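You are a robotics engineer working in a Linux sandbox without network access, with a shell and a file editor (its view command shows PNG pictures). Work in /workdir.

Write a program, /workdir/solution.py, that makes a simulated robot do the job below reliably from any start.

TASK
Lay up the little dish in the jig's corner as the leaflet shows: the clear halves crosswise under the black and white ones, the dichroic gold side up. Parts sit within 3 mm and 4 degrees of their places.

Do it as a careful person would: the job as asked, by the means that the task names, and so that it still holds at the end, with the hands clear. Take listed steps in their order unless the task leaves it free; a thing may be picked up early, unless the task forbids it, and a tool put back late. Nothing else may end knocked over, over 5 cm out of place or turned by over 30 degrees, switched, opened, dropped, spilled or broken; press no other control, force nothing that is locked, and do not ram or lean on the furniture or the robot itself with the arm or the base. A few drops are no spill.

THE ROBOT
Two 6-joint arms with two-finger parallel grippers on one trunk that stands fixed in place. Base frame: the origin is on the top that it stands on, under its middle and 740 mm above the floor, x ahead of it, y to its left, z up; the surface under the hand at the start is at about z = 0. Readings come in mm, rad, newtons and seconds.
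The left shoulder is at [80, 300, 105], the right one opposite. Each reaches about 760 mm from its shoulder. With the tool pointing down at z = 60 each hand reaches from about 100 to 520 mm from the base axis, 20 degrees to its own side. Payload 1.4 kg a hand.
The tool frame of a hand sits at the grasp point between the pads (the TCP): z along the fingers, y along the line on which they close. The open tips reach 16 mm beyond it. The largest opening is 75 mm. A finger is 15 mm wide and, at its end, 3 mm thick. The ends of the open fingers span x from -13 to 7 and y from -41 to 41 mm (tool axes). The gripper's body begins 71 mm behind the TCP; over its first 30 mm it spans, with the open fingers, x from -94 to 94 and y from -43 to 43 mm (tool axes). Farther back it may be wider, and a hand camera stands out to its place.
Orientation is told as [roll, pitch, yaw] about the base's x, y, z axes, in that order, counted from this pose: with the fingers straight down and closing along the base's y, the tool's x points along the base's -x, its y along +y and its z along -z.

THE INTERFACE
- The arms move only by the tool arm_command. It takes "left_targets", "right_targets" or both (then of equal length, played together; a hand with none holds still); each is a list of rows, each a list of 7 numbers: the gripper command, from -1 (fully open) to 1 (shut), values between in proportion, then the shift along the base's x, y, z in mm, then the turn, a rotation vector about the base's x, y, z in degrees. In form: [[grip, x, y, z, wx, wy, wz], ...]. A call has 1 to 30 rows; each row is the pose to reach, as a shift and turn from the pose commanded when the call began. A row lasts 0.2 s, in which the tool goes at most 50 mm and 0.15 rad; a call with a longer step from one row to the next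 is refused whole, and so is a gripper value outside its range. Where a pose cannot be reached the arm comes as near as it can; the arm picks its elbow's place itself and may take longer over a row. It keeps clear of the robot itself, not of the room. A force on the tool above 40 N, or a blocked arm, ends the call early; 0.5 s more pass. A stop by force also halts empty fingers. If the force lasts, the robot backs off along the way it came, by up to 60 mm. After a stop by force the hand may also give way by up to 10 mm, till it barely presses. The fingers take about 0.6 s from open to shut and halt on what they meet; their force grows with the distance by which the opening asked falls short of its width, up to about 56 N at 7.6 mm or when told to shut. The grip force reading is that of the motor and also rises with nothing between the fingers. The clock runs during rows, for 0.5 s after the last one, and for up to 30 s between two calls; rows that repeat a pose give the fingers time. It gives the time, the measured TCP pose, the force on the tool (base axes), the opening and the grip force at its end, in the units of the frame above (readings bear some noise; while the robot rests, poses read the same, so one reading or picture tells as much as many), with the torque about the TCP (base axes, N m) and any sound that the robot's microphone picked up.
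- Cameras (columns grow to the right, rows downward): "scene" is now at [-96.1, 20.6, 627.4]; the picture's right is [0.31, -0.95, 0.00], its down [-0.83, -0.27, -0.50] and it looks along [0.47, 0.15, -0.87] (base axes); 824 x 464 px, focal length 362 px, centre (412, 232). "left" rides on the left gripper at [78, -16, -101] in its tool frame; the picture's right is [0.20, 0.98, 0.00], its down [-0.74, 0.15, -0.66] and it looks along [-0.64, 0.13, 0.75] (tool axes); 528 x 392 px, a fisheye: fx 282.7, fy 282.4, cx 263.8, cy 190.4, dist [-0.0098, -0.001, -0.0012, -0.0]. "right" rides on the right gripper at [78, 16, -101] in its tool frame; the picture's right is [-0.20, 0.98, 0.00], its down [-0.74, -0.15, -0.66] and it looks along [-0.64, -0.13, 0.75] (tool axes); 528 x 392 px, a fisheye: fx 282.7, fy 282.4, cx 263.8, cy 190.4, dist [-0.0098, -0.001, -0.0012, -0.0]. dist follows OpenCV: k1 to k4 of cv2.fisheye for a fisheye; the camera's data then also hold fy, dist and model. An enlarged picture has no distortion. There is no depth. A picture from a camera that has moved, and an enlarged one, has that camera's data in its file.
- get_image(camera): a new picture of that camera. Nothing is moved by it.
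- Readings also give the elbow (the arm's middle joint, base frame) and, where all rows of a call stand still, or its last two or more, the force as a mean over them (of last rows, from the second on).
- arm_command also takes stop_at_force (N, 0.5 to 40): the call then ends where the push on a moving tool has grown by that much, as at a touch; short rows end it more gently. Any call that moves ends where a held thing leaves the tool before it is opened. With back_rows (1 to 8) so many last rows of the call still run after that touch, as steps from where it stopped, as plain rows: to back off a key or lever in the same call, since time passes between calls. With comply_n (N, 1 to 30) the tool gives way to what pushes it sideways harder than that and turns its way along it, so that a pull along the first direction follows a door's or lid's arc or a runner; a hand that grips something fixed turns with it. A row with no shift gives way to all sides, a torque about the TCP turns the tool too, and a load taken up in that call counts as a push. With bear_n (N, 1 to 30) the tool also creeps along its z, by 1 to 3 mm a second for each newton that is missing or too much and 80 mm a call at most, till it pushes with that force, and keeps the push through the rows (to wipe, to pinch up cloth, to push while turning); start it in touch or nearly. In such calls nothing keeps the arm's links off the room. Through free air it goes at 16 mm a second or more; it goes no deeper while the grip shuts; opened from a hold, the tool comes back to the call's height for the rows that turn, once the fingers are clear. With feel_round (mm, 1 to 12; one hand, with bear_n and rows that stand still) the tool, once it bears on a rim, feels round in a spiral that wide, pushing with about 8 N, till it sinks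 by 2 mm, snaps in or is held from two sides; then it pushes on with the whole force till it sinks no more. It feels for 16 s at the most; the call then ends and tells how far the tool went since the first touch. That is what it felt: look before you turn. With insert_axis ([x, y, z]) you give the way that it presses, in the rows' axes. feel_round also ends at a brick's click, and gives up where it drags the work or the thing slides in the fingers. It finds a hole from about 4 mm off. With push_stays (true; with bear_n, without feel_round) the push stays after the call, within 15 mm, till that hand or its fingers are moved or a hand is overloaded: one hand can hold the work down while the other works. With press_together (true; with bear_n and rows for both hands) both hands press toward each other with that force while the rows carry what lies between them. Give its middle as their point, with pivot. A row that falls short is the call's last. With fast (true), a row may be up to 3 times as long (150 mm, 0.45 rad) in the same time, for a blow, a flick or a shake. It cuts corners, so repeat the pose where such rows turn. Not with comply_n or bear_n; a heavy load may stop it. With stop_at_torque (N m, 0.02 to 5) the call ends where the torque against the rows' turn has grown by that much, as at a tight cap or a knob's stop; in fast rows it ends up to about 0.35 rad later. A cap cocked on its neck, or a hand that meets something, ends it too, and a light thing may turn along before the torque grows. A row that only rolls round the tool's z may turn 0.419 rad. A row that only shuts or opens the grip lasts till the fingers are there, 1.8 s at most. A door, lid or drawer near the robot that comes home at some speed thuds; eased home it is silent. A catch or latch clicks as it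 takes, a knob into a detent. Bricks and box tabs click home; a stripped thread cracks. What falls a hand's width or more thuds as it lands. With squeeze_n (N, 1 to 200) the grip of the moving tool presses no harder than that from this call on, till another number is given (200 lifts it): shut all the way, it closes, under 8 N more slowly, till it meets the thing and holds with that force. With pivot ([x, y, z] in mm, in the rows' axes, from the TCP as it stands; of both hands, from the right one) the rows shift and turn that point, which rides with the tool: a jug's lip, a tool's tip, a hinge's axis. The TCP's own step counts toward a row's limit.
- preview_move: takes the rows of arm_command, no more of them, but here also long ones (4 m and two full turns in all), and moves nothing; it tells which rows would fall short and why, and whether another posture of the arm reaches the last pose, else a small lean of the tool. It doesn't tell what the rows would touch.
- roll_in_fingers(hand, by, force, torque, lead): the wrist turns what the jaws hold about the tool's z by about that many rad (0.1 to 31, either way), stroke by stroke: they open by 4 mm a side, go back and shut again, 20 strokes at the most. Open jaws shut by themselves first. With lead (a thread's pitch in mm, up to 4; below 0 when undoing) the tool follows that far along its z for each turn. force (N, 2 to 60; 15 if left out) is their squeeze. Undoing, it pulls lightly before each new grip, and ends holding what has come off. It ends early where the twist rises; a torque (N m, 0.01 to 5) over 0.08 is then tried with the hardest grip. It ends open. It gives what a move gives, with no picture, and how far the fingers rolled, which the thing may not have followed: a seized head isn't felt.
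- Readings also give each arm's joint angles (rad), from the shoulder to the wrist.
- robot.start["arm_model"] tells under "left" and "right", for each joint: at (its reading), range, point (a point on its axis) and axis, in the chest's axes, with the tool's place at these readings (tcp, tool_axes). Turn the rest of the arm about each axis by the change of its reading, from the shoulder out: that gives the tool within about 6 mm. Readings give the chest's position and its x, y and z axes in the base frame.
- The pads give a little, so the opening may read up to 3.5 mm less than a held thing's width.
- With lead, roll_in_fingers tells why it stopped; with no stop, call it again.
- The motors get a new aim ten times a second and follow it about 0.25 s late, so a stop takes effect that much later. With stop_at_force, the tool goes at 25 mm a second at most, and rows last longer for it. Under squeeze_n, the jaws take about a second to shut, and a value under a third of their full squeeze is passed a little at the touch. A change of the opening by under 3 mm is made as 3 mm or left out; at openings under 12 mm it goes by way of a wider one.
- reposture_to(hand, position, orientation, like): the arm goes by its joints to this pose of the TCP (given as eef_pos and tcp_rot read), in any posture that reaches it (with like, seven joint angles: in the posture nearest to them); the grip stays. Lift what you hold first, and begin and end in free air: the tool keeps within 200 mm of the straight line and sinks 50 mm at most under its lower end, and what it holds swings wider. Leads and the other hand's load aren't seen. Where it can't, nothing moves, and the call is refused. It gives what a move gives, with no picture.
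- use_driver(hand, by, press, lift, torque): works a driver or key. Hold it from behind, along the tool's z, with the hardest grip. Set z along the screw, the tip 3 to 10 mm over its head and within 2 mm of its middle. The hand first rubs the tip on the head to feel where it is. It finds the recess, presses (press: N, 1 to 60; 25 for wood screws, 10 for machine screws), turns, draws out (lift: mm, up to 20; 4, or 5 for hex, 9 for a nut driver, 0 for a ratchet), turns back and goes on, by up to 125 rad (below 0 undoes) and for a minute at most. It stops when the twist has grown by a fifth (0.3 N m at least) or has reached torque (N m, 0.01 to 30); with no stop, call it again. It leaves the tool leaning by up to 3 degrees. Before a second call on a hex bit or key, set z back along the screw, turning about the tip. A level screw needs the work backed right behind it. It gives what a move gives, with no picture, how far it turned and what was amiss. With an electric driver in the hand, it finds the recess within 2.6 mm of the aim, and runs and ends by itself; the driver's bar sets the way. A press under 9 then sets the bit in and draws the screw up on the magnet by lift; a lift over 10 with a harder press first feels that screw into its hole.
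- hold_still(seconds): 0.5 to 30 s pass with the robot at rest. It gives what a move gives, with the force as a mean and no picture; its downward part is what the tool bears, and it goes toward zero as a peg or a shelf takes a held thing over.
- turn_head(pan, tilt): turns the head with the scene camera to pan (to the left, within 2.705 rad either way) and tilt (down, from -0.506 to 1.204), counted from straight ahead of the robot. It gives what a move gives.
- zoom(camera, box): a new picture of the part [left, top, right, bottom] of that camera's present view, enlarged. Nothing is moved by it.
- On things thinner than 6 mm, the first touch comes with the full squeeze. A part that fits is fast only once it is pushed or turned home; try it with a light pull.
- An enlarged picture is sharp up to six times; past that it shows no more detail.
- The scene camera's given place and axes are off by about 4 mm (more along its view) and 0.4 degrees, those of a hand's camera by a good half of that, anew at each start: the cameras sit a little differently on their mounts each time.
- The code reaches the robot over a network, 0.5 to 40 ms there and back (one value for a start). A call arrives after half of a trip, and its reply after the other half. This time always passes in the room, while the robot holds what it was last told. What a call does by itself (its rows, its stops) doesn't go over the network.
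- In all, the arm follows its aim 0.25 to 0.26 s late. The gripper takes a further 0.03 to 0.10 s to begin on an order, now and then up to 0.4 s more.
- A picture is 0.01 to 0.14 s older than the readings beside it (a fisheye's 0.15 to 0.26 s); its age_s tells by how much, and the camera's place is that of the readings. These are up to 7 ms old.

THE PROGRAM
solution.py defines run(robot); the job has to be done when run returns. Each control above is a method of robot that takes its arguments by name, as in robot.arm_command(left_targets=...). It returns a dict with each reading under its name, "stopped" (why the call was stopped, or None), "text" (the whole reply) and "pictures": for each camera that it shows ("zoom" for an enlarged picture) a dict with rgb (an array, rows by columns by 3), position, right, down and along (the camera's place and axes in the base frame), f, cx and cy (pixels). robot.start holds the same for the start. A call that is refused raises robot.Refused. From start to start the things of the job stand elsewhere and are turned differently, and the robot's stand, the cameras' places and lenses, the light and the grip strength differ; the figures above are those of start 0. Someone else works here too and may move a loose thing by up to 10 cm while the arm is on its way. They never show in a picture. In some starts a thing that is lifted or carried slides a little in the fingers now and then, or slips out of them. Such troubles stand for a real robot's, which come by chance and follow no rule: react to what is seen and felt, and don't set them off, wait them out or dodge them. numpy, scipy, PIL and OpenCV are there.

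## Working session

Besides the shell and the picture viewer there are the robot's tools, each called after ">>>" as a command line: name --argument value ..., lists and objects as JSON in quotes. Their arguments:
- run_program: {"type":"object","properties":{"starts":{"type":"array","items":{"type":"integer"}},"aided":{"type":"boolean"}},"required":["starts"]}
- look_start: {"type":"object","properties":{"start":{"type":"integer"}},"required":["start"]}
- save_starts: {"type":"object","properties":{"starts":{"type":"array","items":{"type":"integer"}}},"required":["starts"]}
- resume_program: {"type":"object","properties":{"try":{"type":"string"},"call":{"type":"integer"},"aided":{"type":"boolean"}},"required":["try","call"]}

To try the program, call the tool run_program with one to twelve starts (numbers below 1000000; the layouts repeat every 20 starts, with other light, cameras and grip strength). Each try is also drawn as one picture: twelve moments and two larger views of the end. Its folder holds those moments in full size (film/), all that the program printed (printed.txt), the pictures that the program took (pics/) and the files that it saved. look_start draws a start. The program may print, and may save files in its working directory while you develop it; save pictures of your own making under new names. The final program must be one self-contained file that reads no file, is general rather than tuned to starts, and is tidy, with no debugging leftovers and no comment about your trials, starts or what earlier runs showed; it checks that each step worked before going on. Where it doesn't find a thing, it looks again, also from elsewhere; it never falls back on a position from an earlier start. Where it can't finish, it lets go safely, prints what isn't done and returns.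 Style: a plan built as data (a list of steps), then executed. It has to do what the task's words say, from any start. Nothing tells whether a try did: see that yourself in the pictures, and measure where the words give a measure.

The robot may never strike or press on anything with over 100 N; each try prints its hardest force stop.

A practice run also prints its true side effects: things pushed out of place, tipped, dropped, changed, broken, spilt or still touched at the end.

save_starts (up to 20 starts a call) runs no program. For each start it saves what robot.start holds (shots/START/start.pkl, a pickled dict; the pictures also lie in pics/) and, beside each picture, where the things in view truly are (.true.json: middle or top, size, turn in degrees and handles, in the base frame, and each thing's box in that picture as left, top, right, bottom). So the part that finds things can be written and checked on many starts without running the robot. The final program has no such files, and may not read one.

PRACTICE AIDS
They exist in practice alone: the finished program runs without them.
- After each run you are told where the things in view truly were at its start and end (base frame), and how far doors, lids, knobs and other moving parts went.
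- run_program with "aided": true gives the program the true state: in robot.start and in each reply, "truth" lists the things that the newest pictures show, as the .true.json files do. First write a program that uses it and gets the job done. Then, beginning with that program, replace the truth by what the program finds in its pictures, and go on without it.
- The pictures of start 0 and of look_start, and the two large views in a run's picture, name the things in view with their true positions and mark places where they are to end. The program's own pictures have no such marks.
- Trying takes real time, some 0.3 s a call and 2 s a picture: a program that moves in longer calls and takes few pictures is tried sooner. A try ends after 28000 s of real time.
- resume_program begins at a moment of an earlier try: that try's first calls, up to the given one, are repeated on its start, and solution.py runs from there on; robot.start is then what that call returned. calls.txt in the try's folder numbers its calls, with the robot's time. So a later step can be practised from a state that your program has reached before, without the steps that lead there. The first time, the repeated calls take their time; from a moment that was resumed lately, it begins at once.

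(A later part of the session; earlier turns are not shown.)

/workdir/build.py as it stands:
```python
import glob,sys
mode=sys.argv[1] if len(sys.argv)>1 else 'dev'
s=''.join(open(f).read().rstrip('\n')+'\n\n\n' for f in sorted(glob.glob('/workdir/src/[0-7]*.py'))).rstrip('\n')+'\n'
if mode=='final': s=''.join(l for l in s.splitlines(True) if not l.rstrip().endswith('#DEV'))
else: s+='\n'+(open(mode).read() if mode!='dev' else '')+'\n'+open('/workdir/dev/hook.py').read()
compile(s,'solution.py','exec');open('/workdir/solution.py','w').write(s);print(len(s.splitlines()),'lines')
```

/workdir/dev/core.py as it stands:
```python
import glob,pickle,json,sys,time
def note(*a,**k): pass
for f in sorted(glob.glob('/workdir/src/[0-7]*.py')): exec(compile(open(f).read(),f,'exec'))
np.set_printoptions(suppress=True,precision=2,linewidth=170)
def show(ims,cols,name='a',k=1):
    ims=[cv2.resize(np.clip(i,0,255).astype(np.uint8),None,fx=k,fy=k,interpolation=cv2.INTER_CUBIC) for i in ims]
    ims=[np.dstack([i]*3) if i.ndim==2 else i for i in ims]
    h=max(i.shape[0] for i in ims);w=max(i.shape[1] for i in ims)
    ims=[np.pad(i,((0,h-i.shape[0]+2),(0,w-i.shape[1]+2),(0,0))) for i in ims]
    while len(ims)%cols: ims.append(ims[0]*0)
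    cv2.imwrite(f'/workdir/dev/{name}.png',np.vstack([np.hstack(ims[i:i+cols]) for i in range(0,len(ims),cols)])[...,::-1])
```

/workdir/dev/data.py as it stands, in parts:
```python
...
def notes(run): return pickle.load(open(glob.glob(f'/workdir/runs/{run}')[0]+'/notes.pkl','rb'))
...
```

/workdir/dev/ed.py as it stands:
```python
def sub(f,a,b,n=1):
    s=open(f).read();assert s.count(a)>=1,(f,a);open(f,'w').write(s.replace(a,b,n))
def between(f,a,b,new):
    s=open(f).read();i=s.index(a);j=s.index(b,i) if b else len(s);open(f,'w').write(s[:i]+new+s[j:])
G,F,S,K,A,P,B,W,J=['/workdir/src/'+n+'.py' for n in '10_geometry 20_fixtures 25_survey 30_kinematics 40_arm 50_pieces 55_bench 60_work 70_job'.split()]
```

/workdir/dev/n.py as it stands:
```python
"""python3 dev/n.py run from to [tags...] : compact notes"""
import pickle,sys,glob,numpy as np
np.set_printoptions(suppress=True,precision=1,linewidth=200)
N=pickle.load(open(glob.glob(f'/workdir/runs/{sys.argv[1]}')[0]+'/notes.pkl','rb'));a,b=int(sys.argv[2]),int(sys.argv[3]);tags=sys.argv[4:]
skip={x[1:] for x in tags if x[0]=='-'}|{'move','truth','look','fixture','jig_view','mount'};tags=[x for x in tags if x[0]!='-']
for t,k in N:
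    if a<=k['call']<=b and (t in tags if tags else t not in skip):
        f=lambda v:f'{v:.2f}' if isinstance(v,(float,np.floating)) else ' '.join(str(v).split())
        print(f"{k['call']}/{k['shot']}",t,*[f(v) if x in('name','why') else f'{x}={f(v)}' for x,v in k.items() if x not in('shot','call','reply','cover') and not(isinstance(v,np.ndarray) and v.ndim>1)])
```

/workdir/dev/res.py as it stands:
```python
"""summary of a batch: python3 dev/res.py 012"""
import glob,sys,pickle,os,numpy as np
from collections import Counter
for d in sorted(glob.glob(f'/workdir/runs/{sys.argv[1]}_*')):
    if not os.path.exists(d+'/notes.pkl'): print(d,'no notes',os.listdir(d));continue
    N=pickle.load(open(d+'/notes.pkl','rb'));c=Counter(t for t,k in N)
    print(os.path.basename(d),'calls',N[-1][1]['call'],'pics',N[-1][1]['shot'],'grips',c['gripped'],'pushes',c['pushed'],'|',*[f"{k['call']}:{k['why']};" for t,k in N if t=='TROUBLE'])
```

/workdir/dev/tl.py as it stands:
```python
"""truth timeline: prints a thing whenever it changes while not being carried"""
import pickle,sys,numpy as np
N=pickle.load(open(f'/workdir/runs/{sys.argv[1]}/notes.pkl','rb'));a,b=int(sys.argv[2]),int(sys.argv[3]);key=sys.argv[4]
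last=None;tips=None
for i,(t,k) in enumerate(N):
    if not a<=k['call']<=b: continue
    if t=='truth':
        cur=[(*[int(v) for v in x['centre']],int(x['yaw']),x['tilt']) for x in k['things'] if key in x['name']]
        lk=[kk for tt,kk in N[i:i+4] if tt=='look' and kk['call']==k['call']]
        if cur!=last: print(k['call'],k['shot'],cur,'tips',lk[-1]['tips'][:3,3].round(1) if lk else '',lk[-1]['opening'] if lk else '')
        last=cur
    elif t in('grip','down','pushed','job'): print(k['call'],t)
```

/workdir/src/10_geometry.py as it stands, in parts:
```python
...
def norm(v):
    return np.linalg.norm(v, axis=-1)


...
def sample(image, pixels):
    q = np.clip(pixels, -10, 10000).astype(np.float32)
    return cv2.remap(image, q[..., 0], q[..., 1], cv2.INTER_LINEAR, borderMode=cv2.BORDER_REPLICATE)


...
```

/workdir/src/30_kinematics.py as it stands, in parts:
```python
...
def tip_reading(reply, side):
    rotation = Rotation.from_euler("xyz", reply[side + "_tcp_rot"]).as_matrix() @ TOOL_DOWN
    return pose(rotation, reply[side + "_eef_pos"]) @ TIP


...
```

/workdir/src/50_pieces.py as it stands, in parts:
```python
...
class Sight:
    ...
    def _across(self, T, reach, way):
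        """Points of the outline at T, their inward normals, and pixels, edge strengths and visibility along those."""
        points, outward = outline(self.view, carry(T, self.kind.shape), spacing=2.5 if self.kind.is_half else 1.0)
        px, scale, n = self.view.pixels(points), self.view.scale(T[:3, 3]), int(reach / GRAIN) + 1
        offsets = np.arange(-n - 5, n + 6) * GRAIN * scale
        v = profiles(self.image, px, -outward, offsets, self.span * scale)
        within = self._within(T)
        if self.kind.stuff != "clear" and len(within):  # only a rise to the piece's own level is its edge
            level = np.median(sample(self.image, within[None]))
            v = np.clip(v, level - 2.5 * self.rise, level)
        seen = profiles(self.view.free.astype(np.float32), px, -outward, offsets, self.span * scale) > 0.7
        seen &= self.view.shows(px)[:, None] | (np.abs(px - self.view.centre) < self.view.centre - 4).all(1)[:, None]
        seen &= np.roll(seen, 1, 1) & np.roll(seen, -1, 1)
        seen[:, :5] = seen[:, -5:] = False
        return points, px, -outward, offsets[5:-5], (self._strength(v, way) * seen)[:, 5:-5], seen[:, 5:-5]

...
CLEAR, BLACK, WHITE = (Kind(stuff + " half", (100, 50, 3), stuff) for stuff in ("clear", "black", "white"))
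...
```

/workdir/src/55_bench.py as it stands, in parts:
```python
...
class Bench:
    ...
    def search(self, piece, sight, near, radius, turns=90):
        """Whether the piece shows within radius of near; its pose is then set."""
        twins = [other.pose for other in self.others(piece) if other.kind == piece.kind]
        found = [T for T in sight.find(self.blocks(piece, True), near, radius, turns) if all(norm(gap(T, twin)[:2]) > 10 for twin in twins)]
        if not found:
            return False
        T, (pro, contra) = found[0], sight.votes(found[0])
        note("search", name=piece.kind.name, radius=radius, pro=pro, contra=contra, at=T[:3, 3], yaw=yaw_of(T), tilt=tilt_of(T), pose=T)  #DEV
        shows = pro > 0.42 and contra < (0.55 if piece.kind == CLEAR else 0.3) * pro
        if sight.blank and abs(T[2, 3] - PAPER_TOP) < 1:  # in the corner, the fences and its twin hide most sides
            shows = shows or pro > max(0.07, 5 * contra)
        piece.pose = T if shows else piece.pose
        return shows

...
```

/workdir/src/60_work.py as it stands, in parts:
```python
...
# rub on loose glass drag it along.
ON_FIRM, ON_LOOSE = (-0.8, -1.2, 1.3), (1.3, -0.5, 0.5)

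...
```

View /workdir/dev/a.png

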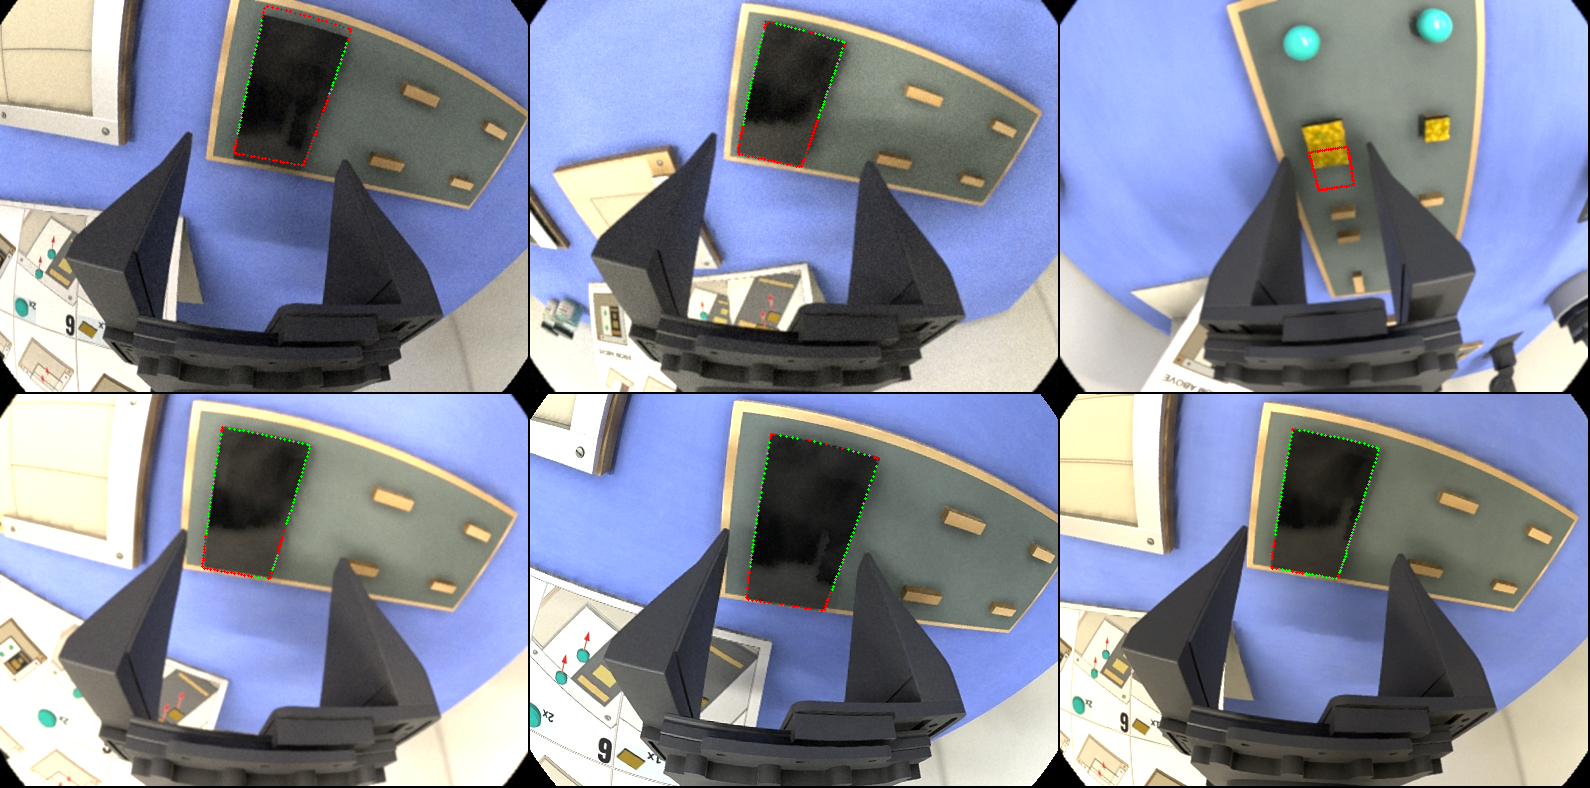

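```bash
cd /workdir && python3 - <<'E'
exec(open('/workdir/dev/ed.py').read())
sub(P,'''            level = np.median(sample(self.image, within[None]))
''','''            level = np.median(sample(self.image, within[None]))
            level = np.clip(v[:, n + 5:].max(1, keepdims=True), level - 4 * self.rise, level)  # gloss makes it uneven
''')
E
python3 dev/t29.py '01[35]_*' half | cut -c1-200; python3 dev/t27.py '013_*' 2
```

```text
013_start20 44 black half z 50 False True [ 0.1  0.5 -0.  -0.   0.  -0.4] [(0.85, 0.15), (0.86, 0.14)]
013_start27 30 clear half z 54 False True [ 0.9 -0.8  0.  -0.  -0.  -0.2] [(0.5, 0.26), (0.54, 0.23)]
013_start32 64 black half z 64 False True [ 0.3  0.5 -0.   0.   0.   0.4] [(0.91, 0.09), (0.91, 0.09)]
013_start32 80 white half z 56 True True [ 0.2  2.5 -0.  -0.   0.1  0.8] [(1.0, 0.0)]
015_start21 28 clear half z 13 False True [-1.5 -2.1 -0.  -0.   0.   0.4] [(0.42, 0.28), (0.64, 0.09)]
015_start40 46 black half z 52 False True [ 0.4  0.5 -0.  -0.   0.  -0.7] [(0.87, 0.13), (0.87, 0.13)]
black half 32 confirmed 0.91 found 1.00 minpro 0.58 maxcontra 0.15 mean [ 0.29  0.22 -0.05] sd [0.49 0.45 0.5 ]
clear half 36 confirmed 0.94 found 1.00 minpro 0.42 maxcontra 0.28 mean [-0.53  0.02  0.05] sd [0.76 0.7  0.71]
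white half 8 confirmed 1.00 found 1.00 minpro 0.95 maxcontra 0.05 mean [ 0.14 -0.01  0.1 ] sd [0.49 0.97 0.41]
013_start27 46 clear half near True True [-1.5  1.3  0.   0.   0.   1.5] [(np.float32(0.47), np.float32(0.01))]
013_start27 46 clear half off9 False False [-9.  0.  0.  0.  0.  0.] [(np.float32(0.0), np.float32(0.25)), (np.float32(0.14), np.float32(0.03))]
013_start27 77 black half off9 True True [-0.6 -2.5 -0.   0.   0.  -0.1] [(np.float64(0.99), np.float64(0.01))]
013_start27 91 black half off9 True True [ 0.2 -2.5  0.   0.   0.   0.2] [(np.float64(1.0), np.float64(0.0))]
013_start27 108 black half off9 True True [ 0.2 -2.6  0.   0.   0.   0. ] [(np.float64(1.0), np.float64(0.0))]
013_start27 183 black half near False True [-0.2 20.2 -0.   0.   0.  -0.2] [(np.float64(0.86), np.float64(0.14)), (np.float64(0.84), np.float64(0.16))]
013_start27 183 square near False True [-0.1  2.3 -0.  -0.  -0.  -4.6] [(np.float64(0.81), np.float64(0.19)), (np.float64(0.84), np.float64(0.16))]
013_start27 421 oblong near True True [ 0.4 -1.9  0.  -0.  -0.   1.4] [(np.float64(0.49), np.float64(0.02))]
013_start32 63 clear half off9 False True [-0.5  3.1  0.  -0.   0.  -0. ] [(np.float32(0.01), np.float32(0.29)), (np.float32(0.24), np.float32(0.0))]
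013_start32 153 black half off9 True True [-0.4 -2.5 -0.   0.  -0.   0.1] [(np.float64(1.0), np.float64(0.0))]
013_start32 205 black half off9 True True [-0.4 -2.5 -0.   0.  -0.   0.1] [(np.float64(1.0), np.float64(0.0))]
013_start55 47 clear half near True True [-0.3 -1.9  0.   0.   0.   1. ] [(np.float32(0.12), np.float32(0.0))]
black half near 36 confirmed 0.89 minpro 0.84 maxcontra 0.16 mean [-0.22  0.29  0.03] sd [0.33 3.39 0.44]
black half off9 36 confirmed 0.25 minpro 0.86 maxcontra 0.14 mean [-0.22 -0.69  0.02] sd [0.36 0.81 0.23]
broad bar near 24 confirmed 1.00 minpro 0.76 maxcontra 0.02 mean [-0.15  0.39 -0.04] sd [0.36 0.37 0.49]
clear half near 14 confirmed 1.00 minpro 0.11 maxcontra 0.02 mean [-0.27 -0.08  0.32] sd [0.68 0.83 0.72]
clear half off9 14 confirmed 0.00 minpro 0.12 maxcontra 0.03 mean [-0.98  0.43 -0.07] sd [2.24 0.77 0.08]
covered 70 [0.29 0.  ]
oblong near 22 confirmed 1.00 minpro 0.32 maxcontra 0.02 mean [-0.1  -0.15 -0.05] sd [0.3  0.55 0.65]
pebble near 16 confirmed 1.00 minpro 1.00 maxcontra 0.00 mean [ 0.26  0.2  -0.47] sd [0.32 0.32 1.06]
slim bar near 21 confirmed 1.00 minpro 0.66 maxcontra 0.00 mean [-0.3  -0.53 -0.06] sd [0.24 0.27 0.32]
square near 16 confirmed 0.88 minpro 0.84 maxcontra 0.16 mean [-0.03 -0.06 -0.4 ] sd [0.4  0.72 1.52]
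white half near 27 confirmed 1.00 minpro 0.96 maxcontra 0.04 mean [0.01 0.2  0.09] sd [0.33 0.38 0.18]
white half off9 27 confirmed 0.00 minpro 0.89 maxcontra 0.11 mean [-0.01  0.12  0.09] sd [0.38 0.47 0.21]
```

View /workdir/dev/a.png

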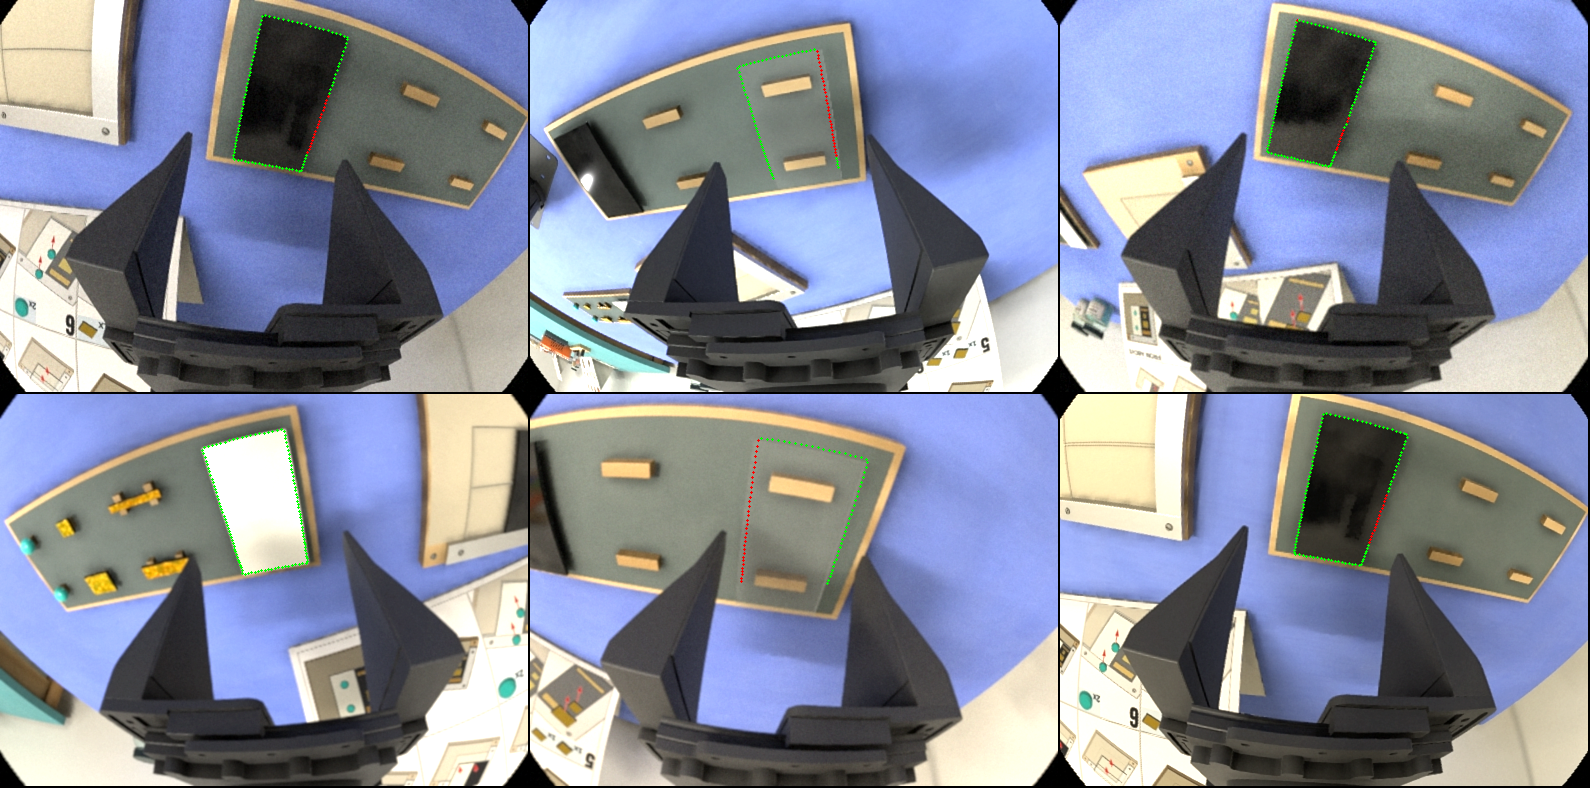

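```bash
cd /workdir && python3 - <<'E'
exec(open('/workdir/dev/ed.py').read())
sub(B,"(0.55 if piece.kind == CLEAR else 0.3) * pro","(0.55 if piece.kind == CLEAR or radius < 15 else 0.3) * pro")
sub(W,"(-0.8, -1.2, 1.3), (1.3","(-0.1, -1.2, 1.0), (1.3")
E
python3 build.py
```

```text
1607 lines
```

>>> run_program --starts '[40,37,46,47]' --aided true

```text
start 40: the program ran to its end; ended at 378 s after 261 calls; force stops 0; side effects: none; picture: runs/016_start40/film.png
truly, at the start (base frame, mm): clear glass half middle [341.0, 563.0, 21.0], turned -87.0 degrees; clear glass half middle [345.0, 473.0, 21.0], turned -87.0 degrees; black glass half middle [349.0, 383.0, 21.0], turned -87.0 degrees; white glass half middle [175.0, 15.0, 21.0], turned -62.0 degrees; broad dichroic bar middle [240.0, -43.0, 21.0], turned -62.0 degrees; slim dichroic bar middle [187.0, -71.0, 21.0], turned -62.0 degrees; dichroic oblong middle [273.0, -105.0, 21.0], turned -62.0 degrees; little dichroic square middle [220.0, -133.0, 21.0], turned -62.0 degrees; turquoise frit pebble middle [299.0, -155.0, 23.0], turned -62.0 degrees; turquoise frit pebble middle [246.0, -183.0, 23.0], turned -62.0 degrees; ribbed sheet rest middle [345.0, 473.0, 10.0], turned -87.0 degrees; sealed aqua frit jar middle [630.0, -220.0, 48.0], turned -102.0 degrees; lay-up leaflet middle [626.0, 140.0, 133.0], turned -79.0 degrees; sealed ivory frit jar middle [660.0, -320.0, 48.0], turned -82.0 degrees; ribbed offcut rest middle [222.0, -73.0, 10.0], turned -62.0 degrees
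truly, at the end (base frame, mm): clear glass half middle [311.0, 200.0, 14.0], turned -180.0 degrees; clear glass half middle [365.0, 200.0, 14.0], turned 0.0 degrees; black glass half middle [349.0, 383.0, 21.0], turned -87.0 degrees; white glass half middle [175.0, 15.0, 21.0], turned -62.0 degrees; broad dichroic bar middle [240.0, -43.0, 21.0], turned -62.0 degrees; slim dichroic bar middle [187.0, -71.0, 21.0], turned -62.0 degrees; dichroic oblong middle [273.0, -105.0, 21.0], turned -62.0 degrees; little dichroic square middle [220.0, -133.0, 21.0], turned -62.0 degrees; turquoise frit pebble middle [299.0, -155.0, 23.0], turned -62.0 degrees; turquoise frit pebble middle [246.0, -183.0, 23.0], turned -62.0 degrees; ribbed sheet rest middle [345.0, 473.0, 10.0], turned -87.0 degrees; ribbed offcut rest middle [222.0, -73.0, 10.0], turned -62.0 degrees; sealed aqua frit jar middle [630.0, -220.0, 48.0], turned -102.0 degrees; sealed ivory frit jar middle [660.0, -320.0, 48.0], turned -82.0 degrees; lay-up leaflet middle [626.0, 140.0, 133.0], turned -79.0 degrees
Not in place: clear half, clear half, black half, white half, broad bar, slim bar, oblong, square, pebble, pebble.

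start 37: the program ran to its end; ended at 744 s after 504 calls; force stops 0; side effects: none; picture: runs/016_start37/film.png
truly, at the start (base frame, mm): clear glass half middle [347.0, 519.0, 21.0], turned -74.0 degrees; clear glass half middle [372.0, 432.0, 21.0], turned -74.0 degrees; black glass half middle [398.0, 346.0, 21.0], turned -74.0 degrees; white glass half middle [259.0, -43.0, 21.0], turned -99.0 degrees; broad dichroic bar middle [276.0, -128.0, 21.0], turned -99.0 degrees; slim dichroic bar middle [217.0, -119.0, 21.0], turned -99.0 degrees; dichroic oblong middle [266.0, -197.0, 21.0], turned -99.0 degrees; little dichroic square middle [206.0, -188.0, 21.0], turned -99.0 degrees; turquoise frit pebble middle [257.0, -253.0, 23.0], turned -99.0 degrees; turquoise frit pebble middle [198.0, -244.0, 23.0], turned -99.0 degrees; ribbed sheet rest middle [372.0, 432.0, 10.0], turned -74.0 degrees; sealed aqua frit jar middle [630.0, -270.0, 48.0], turned -102.0 degrees; ribbed offcut rest middle [244.0, -141.0, 10.0], turned -99.0 degrees; lay-up leaflet middle [627.0, 180.0, 133.0], turned -83.0 degrees; sealed ivory frit jar middle [660.0, -370.0, 48.0], turned -82.0 degrees
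truly, at the end (base frame, mm): clear glass half middle [315.0, 150.0, 14.0], turned 180.0 degrees; clear glass half middle [365.0, 150.0, 14.0], turned 180.0 degrees; black glass half middle [340.0, 175.0, 17.0], turned -90.0 degrees; white glass half middle [340.0, 125.0, 17.0], turned -90.0 degrees; broad dichroic bar middle [376.0, 175.0, 20.0], turned -90.0 degrees; slim dichroic bar middle [303.0, 174.0, 20.0], turned -90.0 degrees; dichroic oblong middle [150.0, 54.0, 2.0], turned 179.0 degrees; little dichroic square middle [206.0, -188.0, 21.0], turned -99.0 degrees; turquoise frit pebble middle [257.0, -253.0, 23.0], turned -99.0 degrees; turquoise frit pebble middle [198.0, -244.0, 23.0], turned -99.0 degrees; ribbed sheet rest middle [372.0, 432.0, 10.0], turned -74.0 degrees; ribbed offcut rest middle [244.0, -141.0, 10.0], turned -99.0 degrees; sealed aqua frit jar middle [630.0, -270.0, 48.0], turned -102.0 degrees; lay-up leaflet middle [627.0, 180.0, 133.0], turned -83.0 degrees; sealed ivory frit jar middle [660.0, -370.0, 48.0], turned -82.0 degrees
Starting over with this step: the left hand can't make out where it is.
Starting over with this step: the left hand can't make out where it is.
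Starting over with this step: the left hand can't make out where it is.
Starting over with this step: the left hand can't make out where it is.
Starting over with this step: the left hand can't make out where it is.
Starting over with this step: the left hand can't make out where it is.
Starting over with this step: the left hand can't make out where it is.
Starting over with this step: the left hand can't make out where it is.
Starting over with this step: the left hand can't make out where it is.
Starting over with this step: the left hand can't make out where it is.
Starting over with this step: the left hand can't make out where it is.
Not in place: oblong, square, pebble, pebble.

start 46: the program ran to its end; ended at 444 s after 305 calls; force stops 0; side effects: none; picture: runs/016_start46/film.png
truly, at the start (base frame, mm): clear glass half middle [237.0, 393.0, 21.0], turned -86.0 degrees; clear glass half middle [243.0, 303.0, 21.0], turned -86.0 degrees; black glass half middle [249.0, 213.0, 21.0], turned -86.0 degrees; white glass half middle [290.0, -153.0, 21.0], turned -71.0 degrees; broad dichroic bar middle [345.0, -221.0, 21.0], turned -71.0 degrees; slim dichroic bar middle [289.0, -241.0, 21.0], turned -71.0 degrees; dichroic oblong middle [368.0, -287.0, 21.0], turned -71.0 degrees; little dichroic square middle [312.0, -307.0, 21.0], turned -71.0 degrees; turquoise frit pebble middle [387.0, -340.0, 23.0], turned -71.0 degrees; turquoise frit pebble middle [330.0, -359.0, 23.0], turned -71.0 degrees; ribbed offcut rest middle [323.0, -248.0, 10.0], turned -71.0 degrees; lay-up leaflet middle [525.0, 164.0, 133.0], turned -86.0 degrees; ribbed sheet rest middle [243.0, 303.0, 10.0], turned -86.0 degrees; sealed aqua frit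 jar middle [580.0, -370.0, 48.0], turned -102.0 degrees; sealed ivory frit jar middle [610.0, -470.0, 48.0], turned -82.0 degrees
truly, at the end (base frame, mm): clear glass half middle [262.0, 49.0, 14.0], turned -179.0 degrees; clear glass half middle [314.0, 50.0, 14.0], turned 180.0 degrees; black glass half middle [249.0, 213.0, 21.0], turned -86.0 degrees; white glass half middle [290.0, -153.0, 21.0], turned -71.0 degrees; broad dichroic bar middle [345.0, -221.0, 21.0], turned -71.0 degrees; slim dichroic bar middle [289.0, -241.0, 21.0], turned -71.0 degrees; dichroic oblong middle [368.0, -287.0, 21.0], turned -71.0 degrees; little dichroic square middle [312.0, -307.0, 21.0], turned -71.0 degrees; turquoise frit pebble middle [387.0, -340.0, 23.0], turned -71.0 degrees; turquoise frit pebble middle [330.0, -359.0, 23.0], turned -71.0 degrees; ribbed sheet rest middle [243.0, 303.0, 10.0], turned -86.0 degrees; ribbed offcut rest middle [323.0, -248.0, 10.0], turned -71.0 degrees; sealed aqua frit jar middle [580.0, -370.0, 48.0], turned -102.0 degrees; lay-up leaflet middle [525.0, 164.0, 133.0], turned -86.0 degrees; sealed ivory frit jar middle [610.0, -470.0, 48.0], turned -82.0 degrees
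Not in place: clear half, clear half, black half, white half, broad bar, slim bar, oblong, square, pebble, pebble.

start 47: the program ran to its end; ended at 1207 s after 912 calls; force stops 0; side effects: none; picture: runs/016_start47/film.png
truly, at the start (base frame, mm): clear glass half middle [227.0, 8.0, 21.0], turned -118.0 degrees; clear glass half middle [186.0, -72.0, 21.0], turned -118.0 degrees; black glass half middle [144.0, -151.0, 21.0], turned -118.0 degrees; white glass half middle [324.0, -437.0, 21.0], turned -109.0 degrees; broad dichroic bar middle [326.0, -525.0, 21.0], turned -109.0 degrees; slim dichroic bar middle [269.0, -505.0, 21.0], turned -109.0 degrees; dichroic oblong middle [303.0, -591.0, 21.0], turned -109.0 degrees; little dichroic square middle [246.0, -571.0, 21.0], turned -109.0 degrees; turquoise frit pebble middle [285.0, -644.0, 23.0], turned -109.0 degrees; turquoise frit pebble middle [228.0, -624.0, 23.0], turned -109.0 degrees; ribbed offcut rest middle [291.0, -532.0, 10.0], turned -109.0 degrees; ribbed sheet rest middle [186.0, -72.0, 10.0], turned -118.0 degrees
truly, at the end (base frame, mm): clear glass half middle [315.0, -201.0, 14.0], turned 0.0 degrees; clear glass half middle [365.0, -200.0, 14.0], turned -180.0 degrees; black glass half middle [339.0, -175.0, 17.0], turned 90.0 degrees; white glass half middle [340.0, -226.0, 17.0], turned -90.0 degrees; broad dichroic bar middle [376.0, -175.0, 20.0], turned 90.0 degrees; slim dichroic bar middle [302.0, -175.0, 20.0], turned -90.0 degrees; dichroic oblong middle [349.0, -175.0, 20.0], turned -90.0 degrees; little dichroic square middle [323.0, -175.0, 20.0], turned -90.0 degrees; turquoise frit pebble middle [314.0, -225.0, 22.0], turned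 -110.0 degrees; turquoise frit pebble middle [366.0, -225.0, 22.0], turned -65.0 degrees; ribbed offcut rest middle [292.0, -532.0, 10.0], turned -109.0 degrees; ribbed sheet rest middle [186.0, -72.0, 10.0], turned -118.0 degrees; lay-up leaflet middle [594.0, -148.0, 133.0], turned -100.0 degrees
Starting over with this step: something is under the fingers.
Starting over with this step: there is no way to take the white half.
Starting over with this step: the white half has moved.
Starting over with this step: the broad bar slipped out of the fingers.
Starting over with this step: the broad bar slipped out of the fingers.
Starting over with this step: the square isn't where it was.
The dish is laid up.
```

```bash
cd /workdir; python3 dev/res.py 016; python3 dev/n.py 016_start40 30 175 state pushed confirm search released | cut -c1-180; python3 dev/tl.py 016_start40 80 175 clear
```

```text
016_start37 calls 504 pics 198 grips 7 pushes 10 | 356:the left hand can't make out where it is; 370:the left hand can't make out where it is; 384:the left hand can't make out where it is; 398:the left hand can't make out where it is; 412:the left hand can't make out where it is; 426:the left hand can't make out where it is; 440:the left hand can't make out where it is; 454:the left hand can't make out where it is; 468:the left hand can't make out where it is; 482:the left hand can't make out where it is; 496:the left hand can't make out where it is;
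016_start40 calls 261 pics 84 grips 2 pushes 14 |
016_start46 calls 305 pics 99 grips 2 pushes 17 |
016_start47 calls 912 pics 299 grips 20 pushes 24 | 233:something is under the fingers; 355:there is no way to take the white half; 407:the white half has moved; 562:the broad bar slipped out of the fingers; 589:the broad bar slipped out of the fingers; 708:the square isn't where it was;
39/19 released clear half at=[ 55.8 -33.9 16.3] tips=13.70
43/20 confirm clear half pro=1.00 contra=0.00 d=[0. 0. 0. 0. 0. 0.]
43/20 state errors=[('cle', 5.4, 8.5, 0.2)]
51/23 pushed clear half side=left way=8.46 tips=11.50 want=45.68 got=45.80 yielded=2.93
65/26 pushed clear half side=left way=5.37 tips=12.47 want=39.38 got=39.10 yielded=1.89
70/27 confirm clear half pro=0.46 contra=0.00 d=[0. 0. 0. 0. 0. 0.]
70/27 state errors=[('cle', 0.0, 0.0, 0.0)]
73/28 confirm clear half pro=0.79 contra=0.00 d=[0. 0. 0. 0. 0. 0.]
76/29 confirm clear half pro=0.74 contra=0.00 d=[0. 0. 0. 0. 0. 0.]
78/30 confirm clear half pro=0.69 contra=0.00 d=[0. 0. 0. 0. 0. 0.]
96/35 released clear half at=[ 56.2 -84.2 13.6] tips=13.80
100/36 confirm clear half pro=0.46 contra=0.00 d=[0. 0. 0. 0. 0. 0.]
100/36 confirm clear half pro=1.00 contra=0.00 d=[0. 0. 0. 0. 0. 0.]
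100/36 state errors=[('cle', 0.0, 0.0, 0.0), ('cle', 5.8, 8.8, 0.2)]
111/40 pushed clear half side=left way=8.81 tips=11.17 want=46.47 got=46.40 yielded=7.28
123/43 pushed clear half side=left way=5.78 tips=11.47 want=37.93 got=37.80 yielded=2.94
128/44 confirm clear half pro=0.43 contra=0.00 d=[-3.9 0.4 -0. -0. -0. 0. ]
128/44 confirm clear half pro=0.76 contra=0.00 d=[-2.3 0.3 1.5 -0.1 -5. -0.1]
128/44 state errors=[('cle', 0.0, 3.9, 0.0), ('cle', 0.0, 2.3, -0.1)]
136/47 pushed clear half side=left way=0.00 tips=11.93 want=30.19 got=30.00 yielded=2.87
141/48 confirm clear half pro=0.76 contra=0.00 d=[0. 0. 0. 0. 0. 0.]
141/48 confirm clear half pro=0.44 contra=0.00 d=[0. 0. 0. 0. 0. 0.]
141/48 state errors=[('cle', 0.0, 3.9, -0.0), ('cle', 0.0, 2.3, -0.1)]
149/51 pushed clear half side=left way=0.00 tips=11.72 want=29.11 got=29.40 yielded=2.90
154/52 confirm clear half pro=0.76 contra=0.00 d=[0. 0. 0. 0. 0. 0.]
154/52 confirm clear half pro=0.44 contra=0.00 d=[0. 0. 0. 0. 0. 0.]
154/52 state errors=[('cle', 0.0, 3.9, 0.0), ('cle', 0.0, 2.3, -0.1)]
162/55 pushed clear half side=left way=0.00 tips=12.49 want=27.57 got=27.90 yielded=2.75
167/56 confirm clear half pro=0.76 contra=0.00 d=[0. 0. 0. 0. 0. 0.]
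167/56 confirm clear half pro=0.44 contra=0.00 d=[0. 0. 0. 0. 0. 0.]
167/56 state errors=[('cle', 0.0, 3.9, 0.0), ('cle', 0.0, 2.3, -0.1)]
80 30 [(341, 563, 21, -87, 0), (365, 200, 14, 0, 0)] tips  
86 32 [(340, 564, 21, -87, 1), (365, 200, 14, 0, 0)] tips  
88 32 [(341, 564, 45, -87, 1), (365, 200, 14, 0, 0)] tips  
89 32 [(313, 216, 43, -180, 1), (365, 200, 14, 0, 0)] tips  
90 32 [(314, 213, 41, 180, 1), (365, 200, 14, 0, 0)] tips  
92 33 [(308, 195, 26, 179, 1), (365, 200, 14, 0, 0)] tips  
94 34 [(306, 195, 17, -180, 1), (365, 200, 14, 0, 0)] tips  
96 35 [(307, 195, 14, -180, 0), (365, 200, 14, 0, 0)] tips  
111 40 [(310, 195, 14, 180, 0), (365, 200, 14, 0, 0)] tips  
111 pushed
112 40 [(310, 196, 14, 180, 0), (365, 200, 14, 0, 0)] tips  
123 43 [(311, 200, 14, -180, 0), (365, 200, 14, 0, 0)] tips  
123 pushed
136 pushed
149 pushed
162 pushed
```

```bash
cd /workdir && cat > dev/pushes.py <<'E'
"""each push: hand's shift by readings, piece's true offsets before, at and after"""
exec(open('/workdir/dev/data.py').read())
np.set_printoptions(precision=1)
for d in sorted(glob.glob(f'/workdir/runs/{sys.argv[1]}')):
    run=os.path.basename(d);N=notes(run)
    M={k['call']:k for t,k in N if t=='move'};T={k['call']:k['things'] for t,k in N if t=='truth'}
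    for i,(t,k) in enumerate(N):
        if t!='pushed' or k['way']<float(sys.argv[2]): continue
        c=k['call'];s=k['side'];prev=max(x for x in M if x<c);lk=[kk for tt,kk in N[:i] if tt=='look'][-1]
        def rd(x): return tip_reading(M[x]['reply'],s)
        h=lk['tips'];y=h[:3,1]*np.sign((lk['fixture']@[50,-50,0,1]-h[:,3])[:3]@h[:3,1]);y[2]=0;y/=norm(y)
        def pc(x):
            x=max(q for q in T if q<=x);th=[v for v in T[x] if v['name'].split()[0]==k['name'].split()[0]]
            return min(th,key=lambda v:norm(np.array(v['centre'][:2])-h[:2,3]-y[:2]*40))['centre'][:2] if th else (0,0)
        p=[np.array(pc(x)) for x in(prev,c,c+1,c+2)];dv=rd(c)[:3,3]-rd(prev)[:3,3]
        print(run,c,s[0],k['name'][:5],'dir',y[:2].round().astype(int),'z0 %.1f'%h[2,3],'way %.1f'%k['way'],'back %.1f up %.1f'%(-dv@y,dv[2]),'moved',*[round(float((q-p[0])@y[:2])) for q in p[1:]],'F',np.round(M[c]['reply'][s+'_contact_force']))
E
python3 dev/pushes.py '01[356]_*' 3
```

```text
013_start20 53 l clear dir [1 0] z0 12.1 way 9.3 back 3.2 up -0.0 moved 9 9 9 F [ 0. -2.  0.]
013_start20 66 l clear dir [0 1] z0 13.5 way 8.2 back 2.4 up -1.1 moved 8 8 8 F [-2.  0.  1.]
013_start20 113 l clear dir [1 0] z0 13.1 way 8.0 back 2.6 up -0.9 moved 8 8 8 F [-0.  1.  1.]
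013_start20 128 l clear dir [0 1] z0 13.0 way 4.6 back 2.6 up 0.0 moved 4 4 4 F [1. 0. 1.]
013_start20 172 l black dir [0 1] z0 15.5 way 9.0 back 2.3 up -0.3 moved 9 9 9 F [-1. -0.  2.]
013_start20 185 l black dir [1 0] z0 13.4 way 8.1 back 3.3 up -0.2 moved 8 8 8 F [-0. -0.  0.]
013_start27 63 r clear dir [1 0] z0 12.1 way 8.6 back 3.4 up 0.4 moved 8 8 8 F [-2.  1.  1.]
013_start27 76 r clear dir [0 1] z0 11.8 way 4.2 back 4.7 up 0.5 moved 3 3 3 F [ 1. -1.  2.]
013_start27 125 r clear dir [1 0] z0 12.0 way 8.7 back 2.9 up 0.2 moved 8 8 8 F [0. 2. 1.]
013_start27 138 r clear dir [0 1] z0 12.3 way 5.7 back 3.0 up 0.4 moved 5 5 5 F [-0. -1.  1.]
013_start27 209 r black dir [0 1] z0 15.6 way 5.1 back 2.7 up 0.0 moved 5 5 5 F [ 1. -0.  1.]
013_start27 221 r black dir [1 0] z0 13.5 way 6.9 back 3.4 up -0.4 moved 6 6 6 F [0. 0. 1.]
013_start27 266 r white dir [0 1] z0 12.4 way 9.2 back 3.0 up 0.1 moved 9 9 9 F [ 0. -0.  1.]
013_start27 279 r white dir [1 0] z0 12.9 way 5.4 back 4.3 up -0.2 moved 5 5 5 F [ 0. -0.  2.]
013_start27 490 r white dir [0 1] z0 12.3 way 7.5 back 4.1 up 1.3 moved 6 6 6 F [ 1. -1.  1.]
013_start27 652 r black dir [1 0] z0 13.2 way 21.2 back 7.3 up 0.7 moved 21 21 21 F [-1. -0.  2.]
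013_start27 766 r white dir [0 1] z0 13.3 way 6.6 back 2.9 up 0.1 moved 6 6 6 F [-0. -1.  1.]
013_start27 861 r white dir [0 1] z0 12.5 way 4.8 back 3.5 up 0.1 moved 4 4 4 F [-2. -2.  0.]
013_start27 1090 r white dir [0 1] z0 12.0 way 4.9 back 4.4 up 0.7 moved 3 3 3 F [-1. -1.  1.]
013_start32 107 l clear dir [1 0] z0 12.0 way 8.0 back 2.8 up 0.2 moved 8 8 8 F [ 0. -2.  1.]
013_start32 120 r clear dir [0 1] z0 12.2 way 6.3 back 3.1 up 0.2 moved 6 6 6 F [-1. -2.  1.]
013_start32 167 r clear dir [1 0] z0 12.6 way 7.6 back 2.7 up -0.3 moved 7 7 7 F [-1.  2.  3.]
013_start32 183 r clear dir [0 1] z0 12.1 way 7.0 back 2.3 up 0.1 moved 7 7 7 F [-1. -3.  0.]
013_start32 229 r black dir [0 1] z0 15.2 way 9.2 back 3.0 up 0.2 moved 9 9 9 F [1. 1. 2.]
013_start32 242 r black dir [1 0] z0 12.2 way 8.0 back 3.8 up 0.0 moved 8 8 8 F [0. 0. 2.]
013_start32 290 r white dir [0 1] z0 12.1 way 10.8 back 3.1 up 0.5 moved 10 10 10 F [2. 0. 2.]
013_start32 303 r white dir [1 0] z0 12.9 way 7.4 back 3.0 up 0.1 moved 6 6 6 F [0. 0. 1.]
013_start55 50 l clear dir [1 0] z0 12.4 way 7.8 back 2.5 up -0.5 moved 7 7 7 F [ 1. -2.  2.]
013_start55 64 r clear dir [0 1] z0 13.7 way 6.2 back 2.3 up 0.0 moved 6 6 6 F [-1. -1. -1.]
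013_start55 123 l clear dir [1 0] z0 12.9 way 9.3 back 3.0 up -1.3 moved 9 9 9 F [ 0. -0.  1.]
013_start55 140 r clear dir [0 1] z0 12.2 way 4.7 back 2.9 up 0.8 moved 4 4 4 F [ 2. -0. -1.]
015_start21 47 l clear dir [1 0] z0 14.0 way 8.9 back 2.2 up -0.1 moved 9 9 9 F [-0. -1.  1.]
015_start21 59 l clear dir [0 1] z0 13.6 way 5.4 back 2.8 up -0.4 moved 5 5 5 F [ 1. -1.  1.]
015_start21 102 l clear dir [1 0] z0 13.4 way 8.8 back 2.3 up 0.8 moved 8 8 8 F [-1.  0.  0.]
015_start21 115 l clear dir [0 1] z0 13.9 way 5.1 back 2.6 up 0.2 moved 4 4 4 F [-1.  2. -0.]
015_start23 73 l clear dir [1 0] z0 13.5 way 8.6 back 6.2 up 0.7 moved 5 5 5 F [-1. -0.  2.]
015_start23 84 l clear dir [0 1] z0 13.2 way 5.9 back 2.9 up 0.7 moved 7 7 7 F [-1. -0.  1.]
015_start23 131 l clear dir [1 0] z0 13.1 way 9.4 back 2.5 up 1.4 moved 9 9 9 F [0. 1. 1.]
015_start23 142 l clear dir [0 1] z0 12.9 way 5.9 back 2.6 up 1.1 moved 4 4 4 F [-2.  1.  0.]
015_start37 55 l clear dir [1 0] z0 14.3 way 8.4 back 2.4 up -1.0 moved 8 8 8 F [ 1. -1.  2.]
015_start37 66 l clear dir [0 1] z0 12.9 way 6.4 back 2.6 up 0.8 moved 6 6 6 F [-2.  1.  1.]
015_start37 105 l clear dir [1 0] z0 14.3 way 9.5 back 2.6 up -0.6 moved 9 9 9 F [-0. -1.  1.]
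015_start37 116 l clear dir [0 1] z0 13.4 way 6.1 back 8.3 up 1.8 moved 0 1 1 F [-0. -1.  1.]
015_start37 142 l clear dir [0 1] z0 14.3 way 4.2 back 2.8 up -0.5 moved 4 4 4 F [ 1. -1. -0.]
015_start40 52 l clear dir [1 0] z0 13.6 way 8.6 back 2.7 up 0.6 moved 9 9 9 F [-0. -0. -0.]
015_start40 63 l clear dir [0 1] z0 13.1 way 6.9 back 2.4 up 0.5 moved 7 7 7 F [-0. -0.  1.]
015_start40 105 l clear dir [1 0] z0 13.3 way 9.0 back 6.2 up 0.3 moved 6 6 6 F [0. 0. 2.]
015_start40 122 l clear dir [0 1] z0 13.6 way 5.4 back 2.7 up 0.4 moved 4 4 4 F [ 1. -2.  1.]
015_start46 47 l clear dir [1 0] z0 13.4 way 9.2 back 10.6 up 1.9 moved 1 3 3 F [-3. -1.  2.]
015_start46 61 l clear dir [0 1] z0 12.9 way 6.2 back 5.8 up 1.7 moved 3 3 3 F [0. 0. 0.]
015_start46 76 l clear dir [1 0] z0 13.9 way 6.1 back 2.3 up 0.3 moved 6 6 6 F [ 0. -1.  1.]
015_start46 124 l clear dir [1 0] z0 13.8 way 8.6 back 2.4 up 0.5 moved 8 8 8 F [ 0. -2.  1.]
015_start46 139 l clear dir [0 1] z0 13.0 way 6.6 back 4.3 up 1.5 moved 4 4 4 F [-2.  2. -1.]
015_start47 61 r clear dir [1 0] z0 13.2 way 9.7 back 9.0 up 2.0 moved 4 4 4 F [-1.  1.  1.]
015_start47 75 r clear dir [0 1] z0 12.7 way 6.1 back 7.6 up 2.4 moved 0 1 1 F [ 0. -0.  2.]
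015_start47 88 r clear dir [1 0] z0 13.5 way 5.7 back 8.7 up 1.1 moved 0 2 2 F [-1. -1.  3.]
015_start47 100 r clear dir [0 1] z0 13.6 way 4.1 back 1.8 up 0.6 moved 4 4 4 F [-0. -1.  2.]
015_start47 113 r clear dir [1 0] z0 13.2 way 4.6 back 8.5 up 1.5 moved 0 0 0 F [-1. -0.  3.]
015_start47 137 r clear dir [1 0] z0 12.8 way 4.5 back 9.6 up 2.0 moved 0 0 0 F [-1.  0.  4.]
015_start47 163 r clear dir [1 0] z0 13.1 way 4.6 back 5.9 up 1.5 moved 2 4 4 F [-1.  0.  4.]
015_start47 217 r clear dir [1 0] z0 12.8 way 8.9 back 12.0 up 2.8 moved 0 3 3 F [-2.  0.  3.]
015_start47 230 r clear dir [0 1] z0 14.1 way 4.9 back 2.4 up -0.2 moved 5 5 5 F [ 0. -1.  1.]
015_start47 244 r clear dir [1 0] z0 13.2 way 6.7 back 5.8 up 1.5 moved 4 4 4 F [0. 2. 4.]
015_start47 273 r clear dir [1 0] z0 12.6 way 3.0 back 8.5 up 1.7 moved 0 0 0 F [-1.  1.  3.]
016_start37 50 l clear dir [1 0] z0 13.9 way 9.4 back 4.1 up -0.1 moved 9 9 9 F [-1.  1.  2.]
016_start37 61 l clear dir [0 1] z0 14.5 way 7.4 back 1.6 up 0.2 moved 7 7 7 F [-2. -0. -0.]
016_start37 98 l clear dir [1 0] z0 14.0 way 9.8 back 3.0 up -0.2 moved 9 9 9 F [-0.  0.  2.]
016_start37 113 l clear dir [0 1] z0 12.5 way 5.6 back 3.4 up 1.3 moved 3 3 3 F [-0.  0. -0.]
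016_start37 160 l black dir [0 1] z0 16.4 way 10.0 back 2.3 up 0.7 moved 10 10 10 F [ 1. -0. -2.]
016_start37 179 l black dir [1 0] z0 13.8 way 8.5 back 3.1 up 0.4 moved 8 8 8 F [ 0. -1.  0.]
016_start37 225 l white dir [0 1] z0 13.4 way 8.8 back 9.2 up 2.7 moved 3 4 4 F [-2.  0.  0.]
016_start37 238 l white dir [1 0] z0 13.6 way 5.4 back 3.3 up 0.4 moved 5 5 5 F [ 0. -1. -0.]
016_start37 252 l white dir [0 1] z0 13.9 way 5.2 back 3.0 up -0.5 moved 5 5 5 F [-0. -1.  0.]
016_start40 51 l clear dir [1 0] z0 13.7 way 8.5 back 2.9 up 0.1 moved 8 8 8 F [-1.  1.  2.]
016_start40 65 l clear dir [0 1] z0 14.4 way 5.4 back 1.9 up 0.3 moved 5 5 5 F [-2.  0.  1.]
016_start40 111 l clear dir [1 0] z0 12.5 way 8.8 back 7.2 up 1.3 moved 3 3 3 F [ 1. -1.  1.]
016_start40 123 l clear dir [0 1] z0 12.9 way 5.8 back 3.0 up 0.8 moved 4 4 4 F [ 1. -2.  1.]
016_start46 49 l clear dir [1 0] z0 12.9 way 7.7 back 10.5 up 2.8 moved 0 0 0 F [-2.  1.  3.]
016_start46 64 l clear dir [0 1] z0 13.0 way 6.6 back 6.9 up 1.1 moved 1 2 2 F [-0. -1. -0.]
016_start46 79 l clear dir [1 0] z0 13.5 way 7.3 back 4.9 up 0.9 moved 5 5 5 F [-1.  2.  1.]
016_start46 93 l clear dir [0 1] z0 13.9 way 3.5 back 2.2 up 0.5 moved 3 3 3 F [-1.  2.  0.]
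016_start46 136 l clear dir [1 0] z0 12.9 way 9.5 back 5.8 up 1.7 moved 6 6 6 F [-1. -1.  2.]
016_start46 150 l clear dir [0 1] z0 13.1 way 5.9 back 8.7 up 2.0 moved 0 0 0 F [ 1. -0.  1.]
016_start46 163 l clear dir [1 0] z0 12.8 way 3.2 back 7.4 up 1.2 moved 0 0 0 F [-2. -1.  2.]
016_start46 179 l clear dir [0 1] z0 12.7 way 4.1 back 6.3 up 1.3 moved 1 3 3 F [ 2. -3.  0.]
016_start47 58 r clear dir [1 0] z0 13.0 way 9.4 back 10.8 up 2.7 moved 1 5 5 F [1. 1. 2.]
016_start47 72 r clear dir [0 1] z0 13.0 way 6.2 back 7.2 up 1.8 moved 0 0 0 F [ 0. -1.  2.]
016_start47 86 r clear dir [1 0] z0 12.7 way 5.1 back 8.5 up 1.7 moved 0 4 4 F [0. 0. 2.]
016_start47 97 r clear dir [0 1] z0 13.1 way 4.9 back 5.8 up 1.8 moved 0 1 1 F [ 0. -1.  3.]
016_start47 121 r clear dir [0 1] z0 12.7 way 3.9 back 5.6 up 1.6 moved 1 1 1 F [ 0. -0.  2.]
016_start47 188 r clear dir [1 0] z0 12.6 way 9.2 back 5.0 up 2.6 moved 7 8 8 F [-0.  1.  1.]
016_start47 199 r clear dir [0 1] z0 14.0 way 5.1 back 5.5 up 1.1 moved 5 5 5 F [-1. -1.  1.]
016_start47 256 r black dir [0 1] z0 19.6 way 8.1 back 3.4 up 2.5 moved 8 3 3 F [-1.  0.  2.]
016_start47 269 r black dir [1 0] z0 13.0 way 9.5 back 14.5 up 3.4 moved 0 2 2 F [-1.  2.  2.]
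016_start47 286 r black dir [0 1] z0 15.9 way 4.5 back 4.4 up 1.7 moved 3 3 3 F [-1. -1.  2.]
016_start47 297 r black dir [1 0] z0 13.4 way 7.6 back 12.7 up 2.9 moved 0 4 4 F [-4.  0.  2.]
016_start47 336 r white dir [0 1] z0 13.2 way 9.1 back 7.7 up 1.8 moved 4 5 5 F [ 1. -1.  2.]
016_start47 349 r white dir [1 0] z0 13.7 way 5.8 back 6.5 up 0.9 moved 6 6 6 F [1. 0. 1.]
016_start47 370 r white dir [0 1] z0 12.8 way 5.1 back 3.7 up 1.6 moved 5 5 5 F [-1. -0.  2.]
016_start47 383 r black dir [1 0] z0 13.2 way 3.2 back 5.4 up 0.5 moved 1 1 1 F [-0.  0.  2.]
016_start47 424 r white dir [0 1] z0 12.9 way 15.1 back 12.0 up 3.3 moved 7 11 11 F [-1. -4.  3.]
016_start47 452 r white dir [0 1] z0 12.9 way 4.2 back 6.8 up 1.4 moved 0 0 0 F [ 0. -1.  2.]
016_start47 476 r white dir [0 1] z0 13.5 way 4.2 back 4.9 up 0.8 moved 3 3 3 F [ 2. -0.  1.]
```

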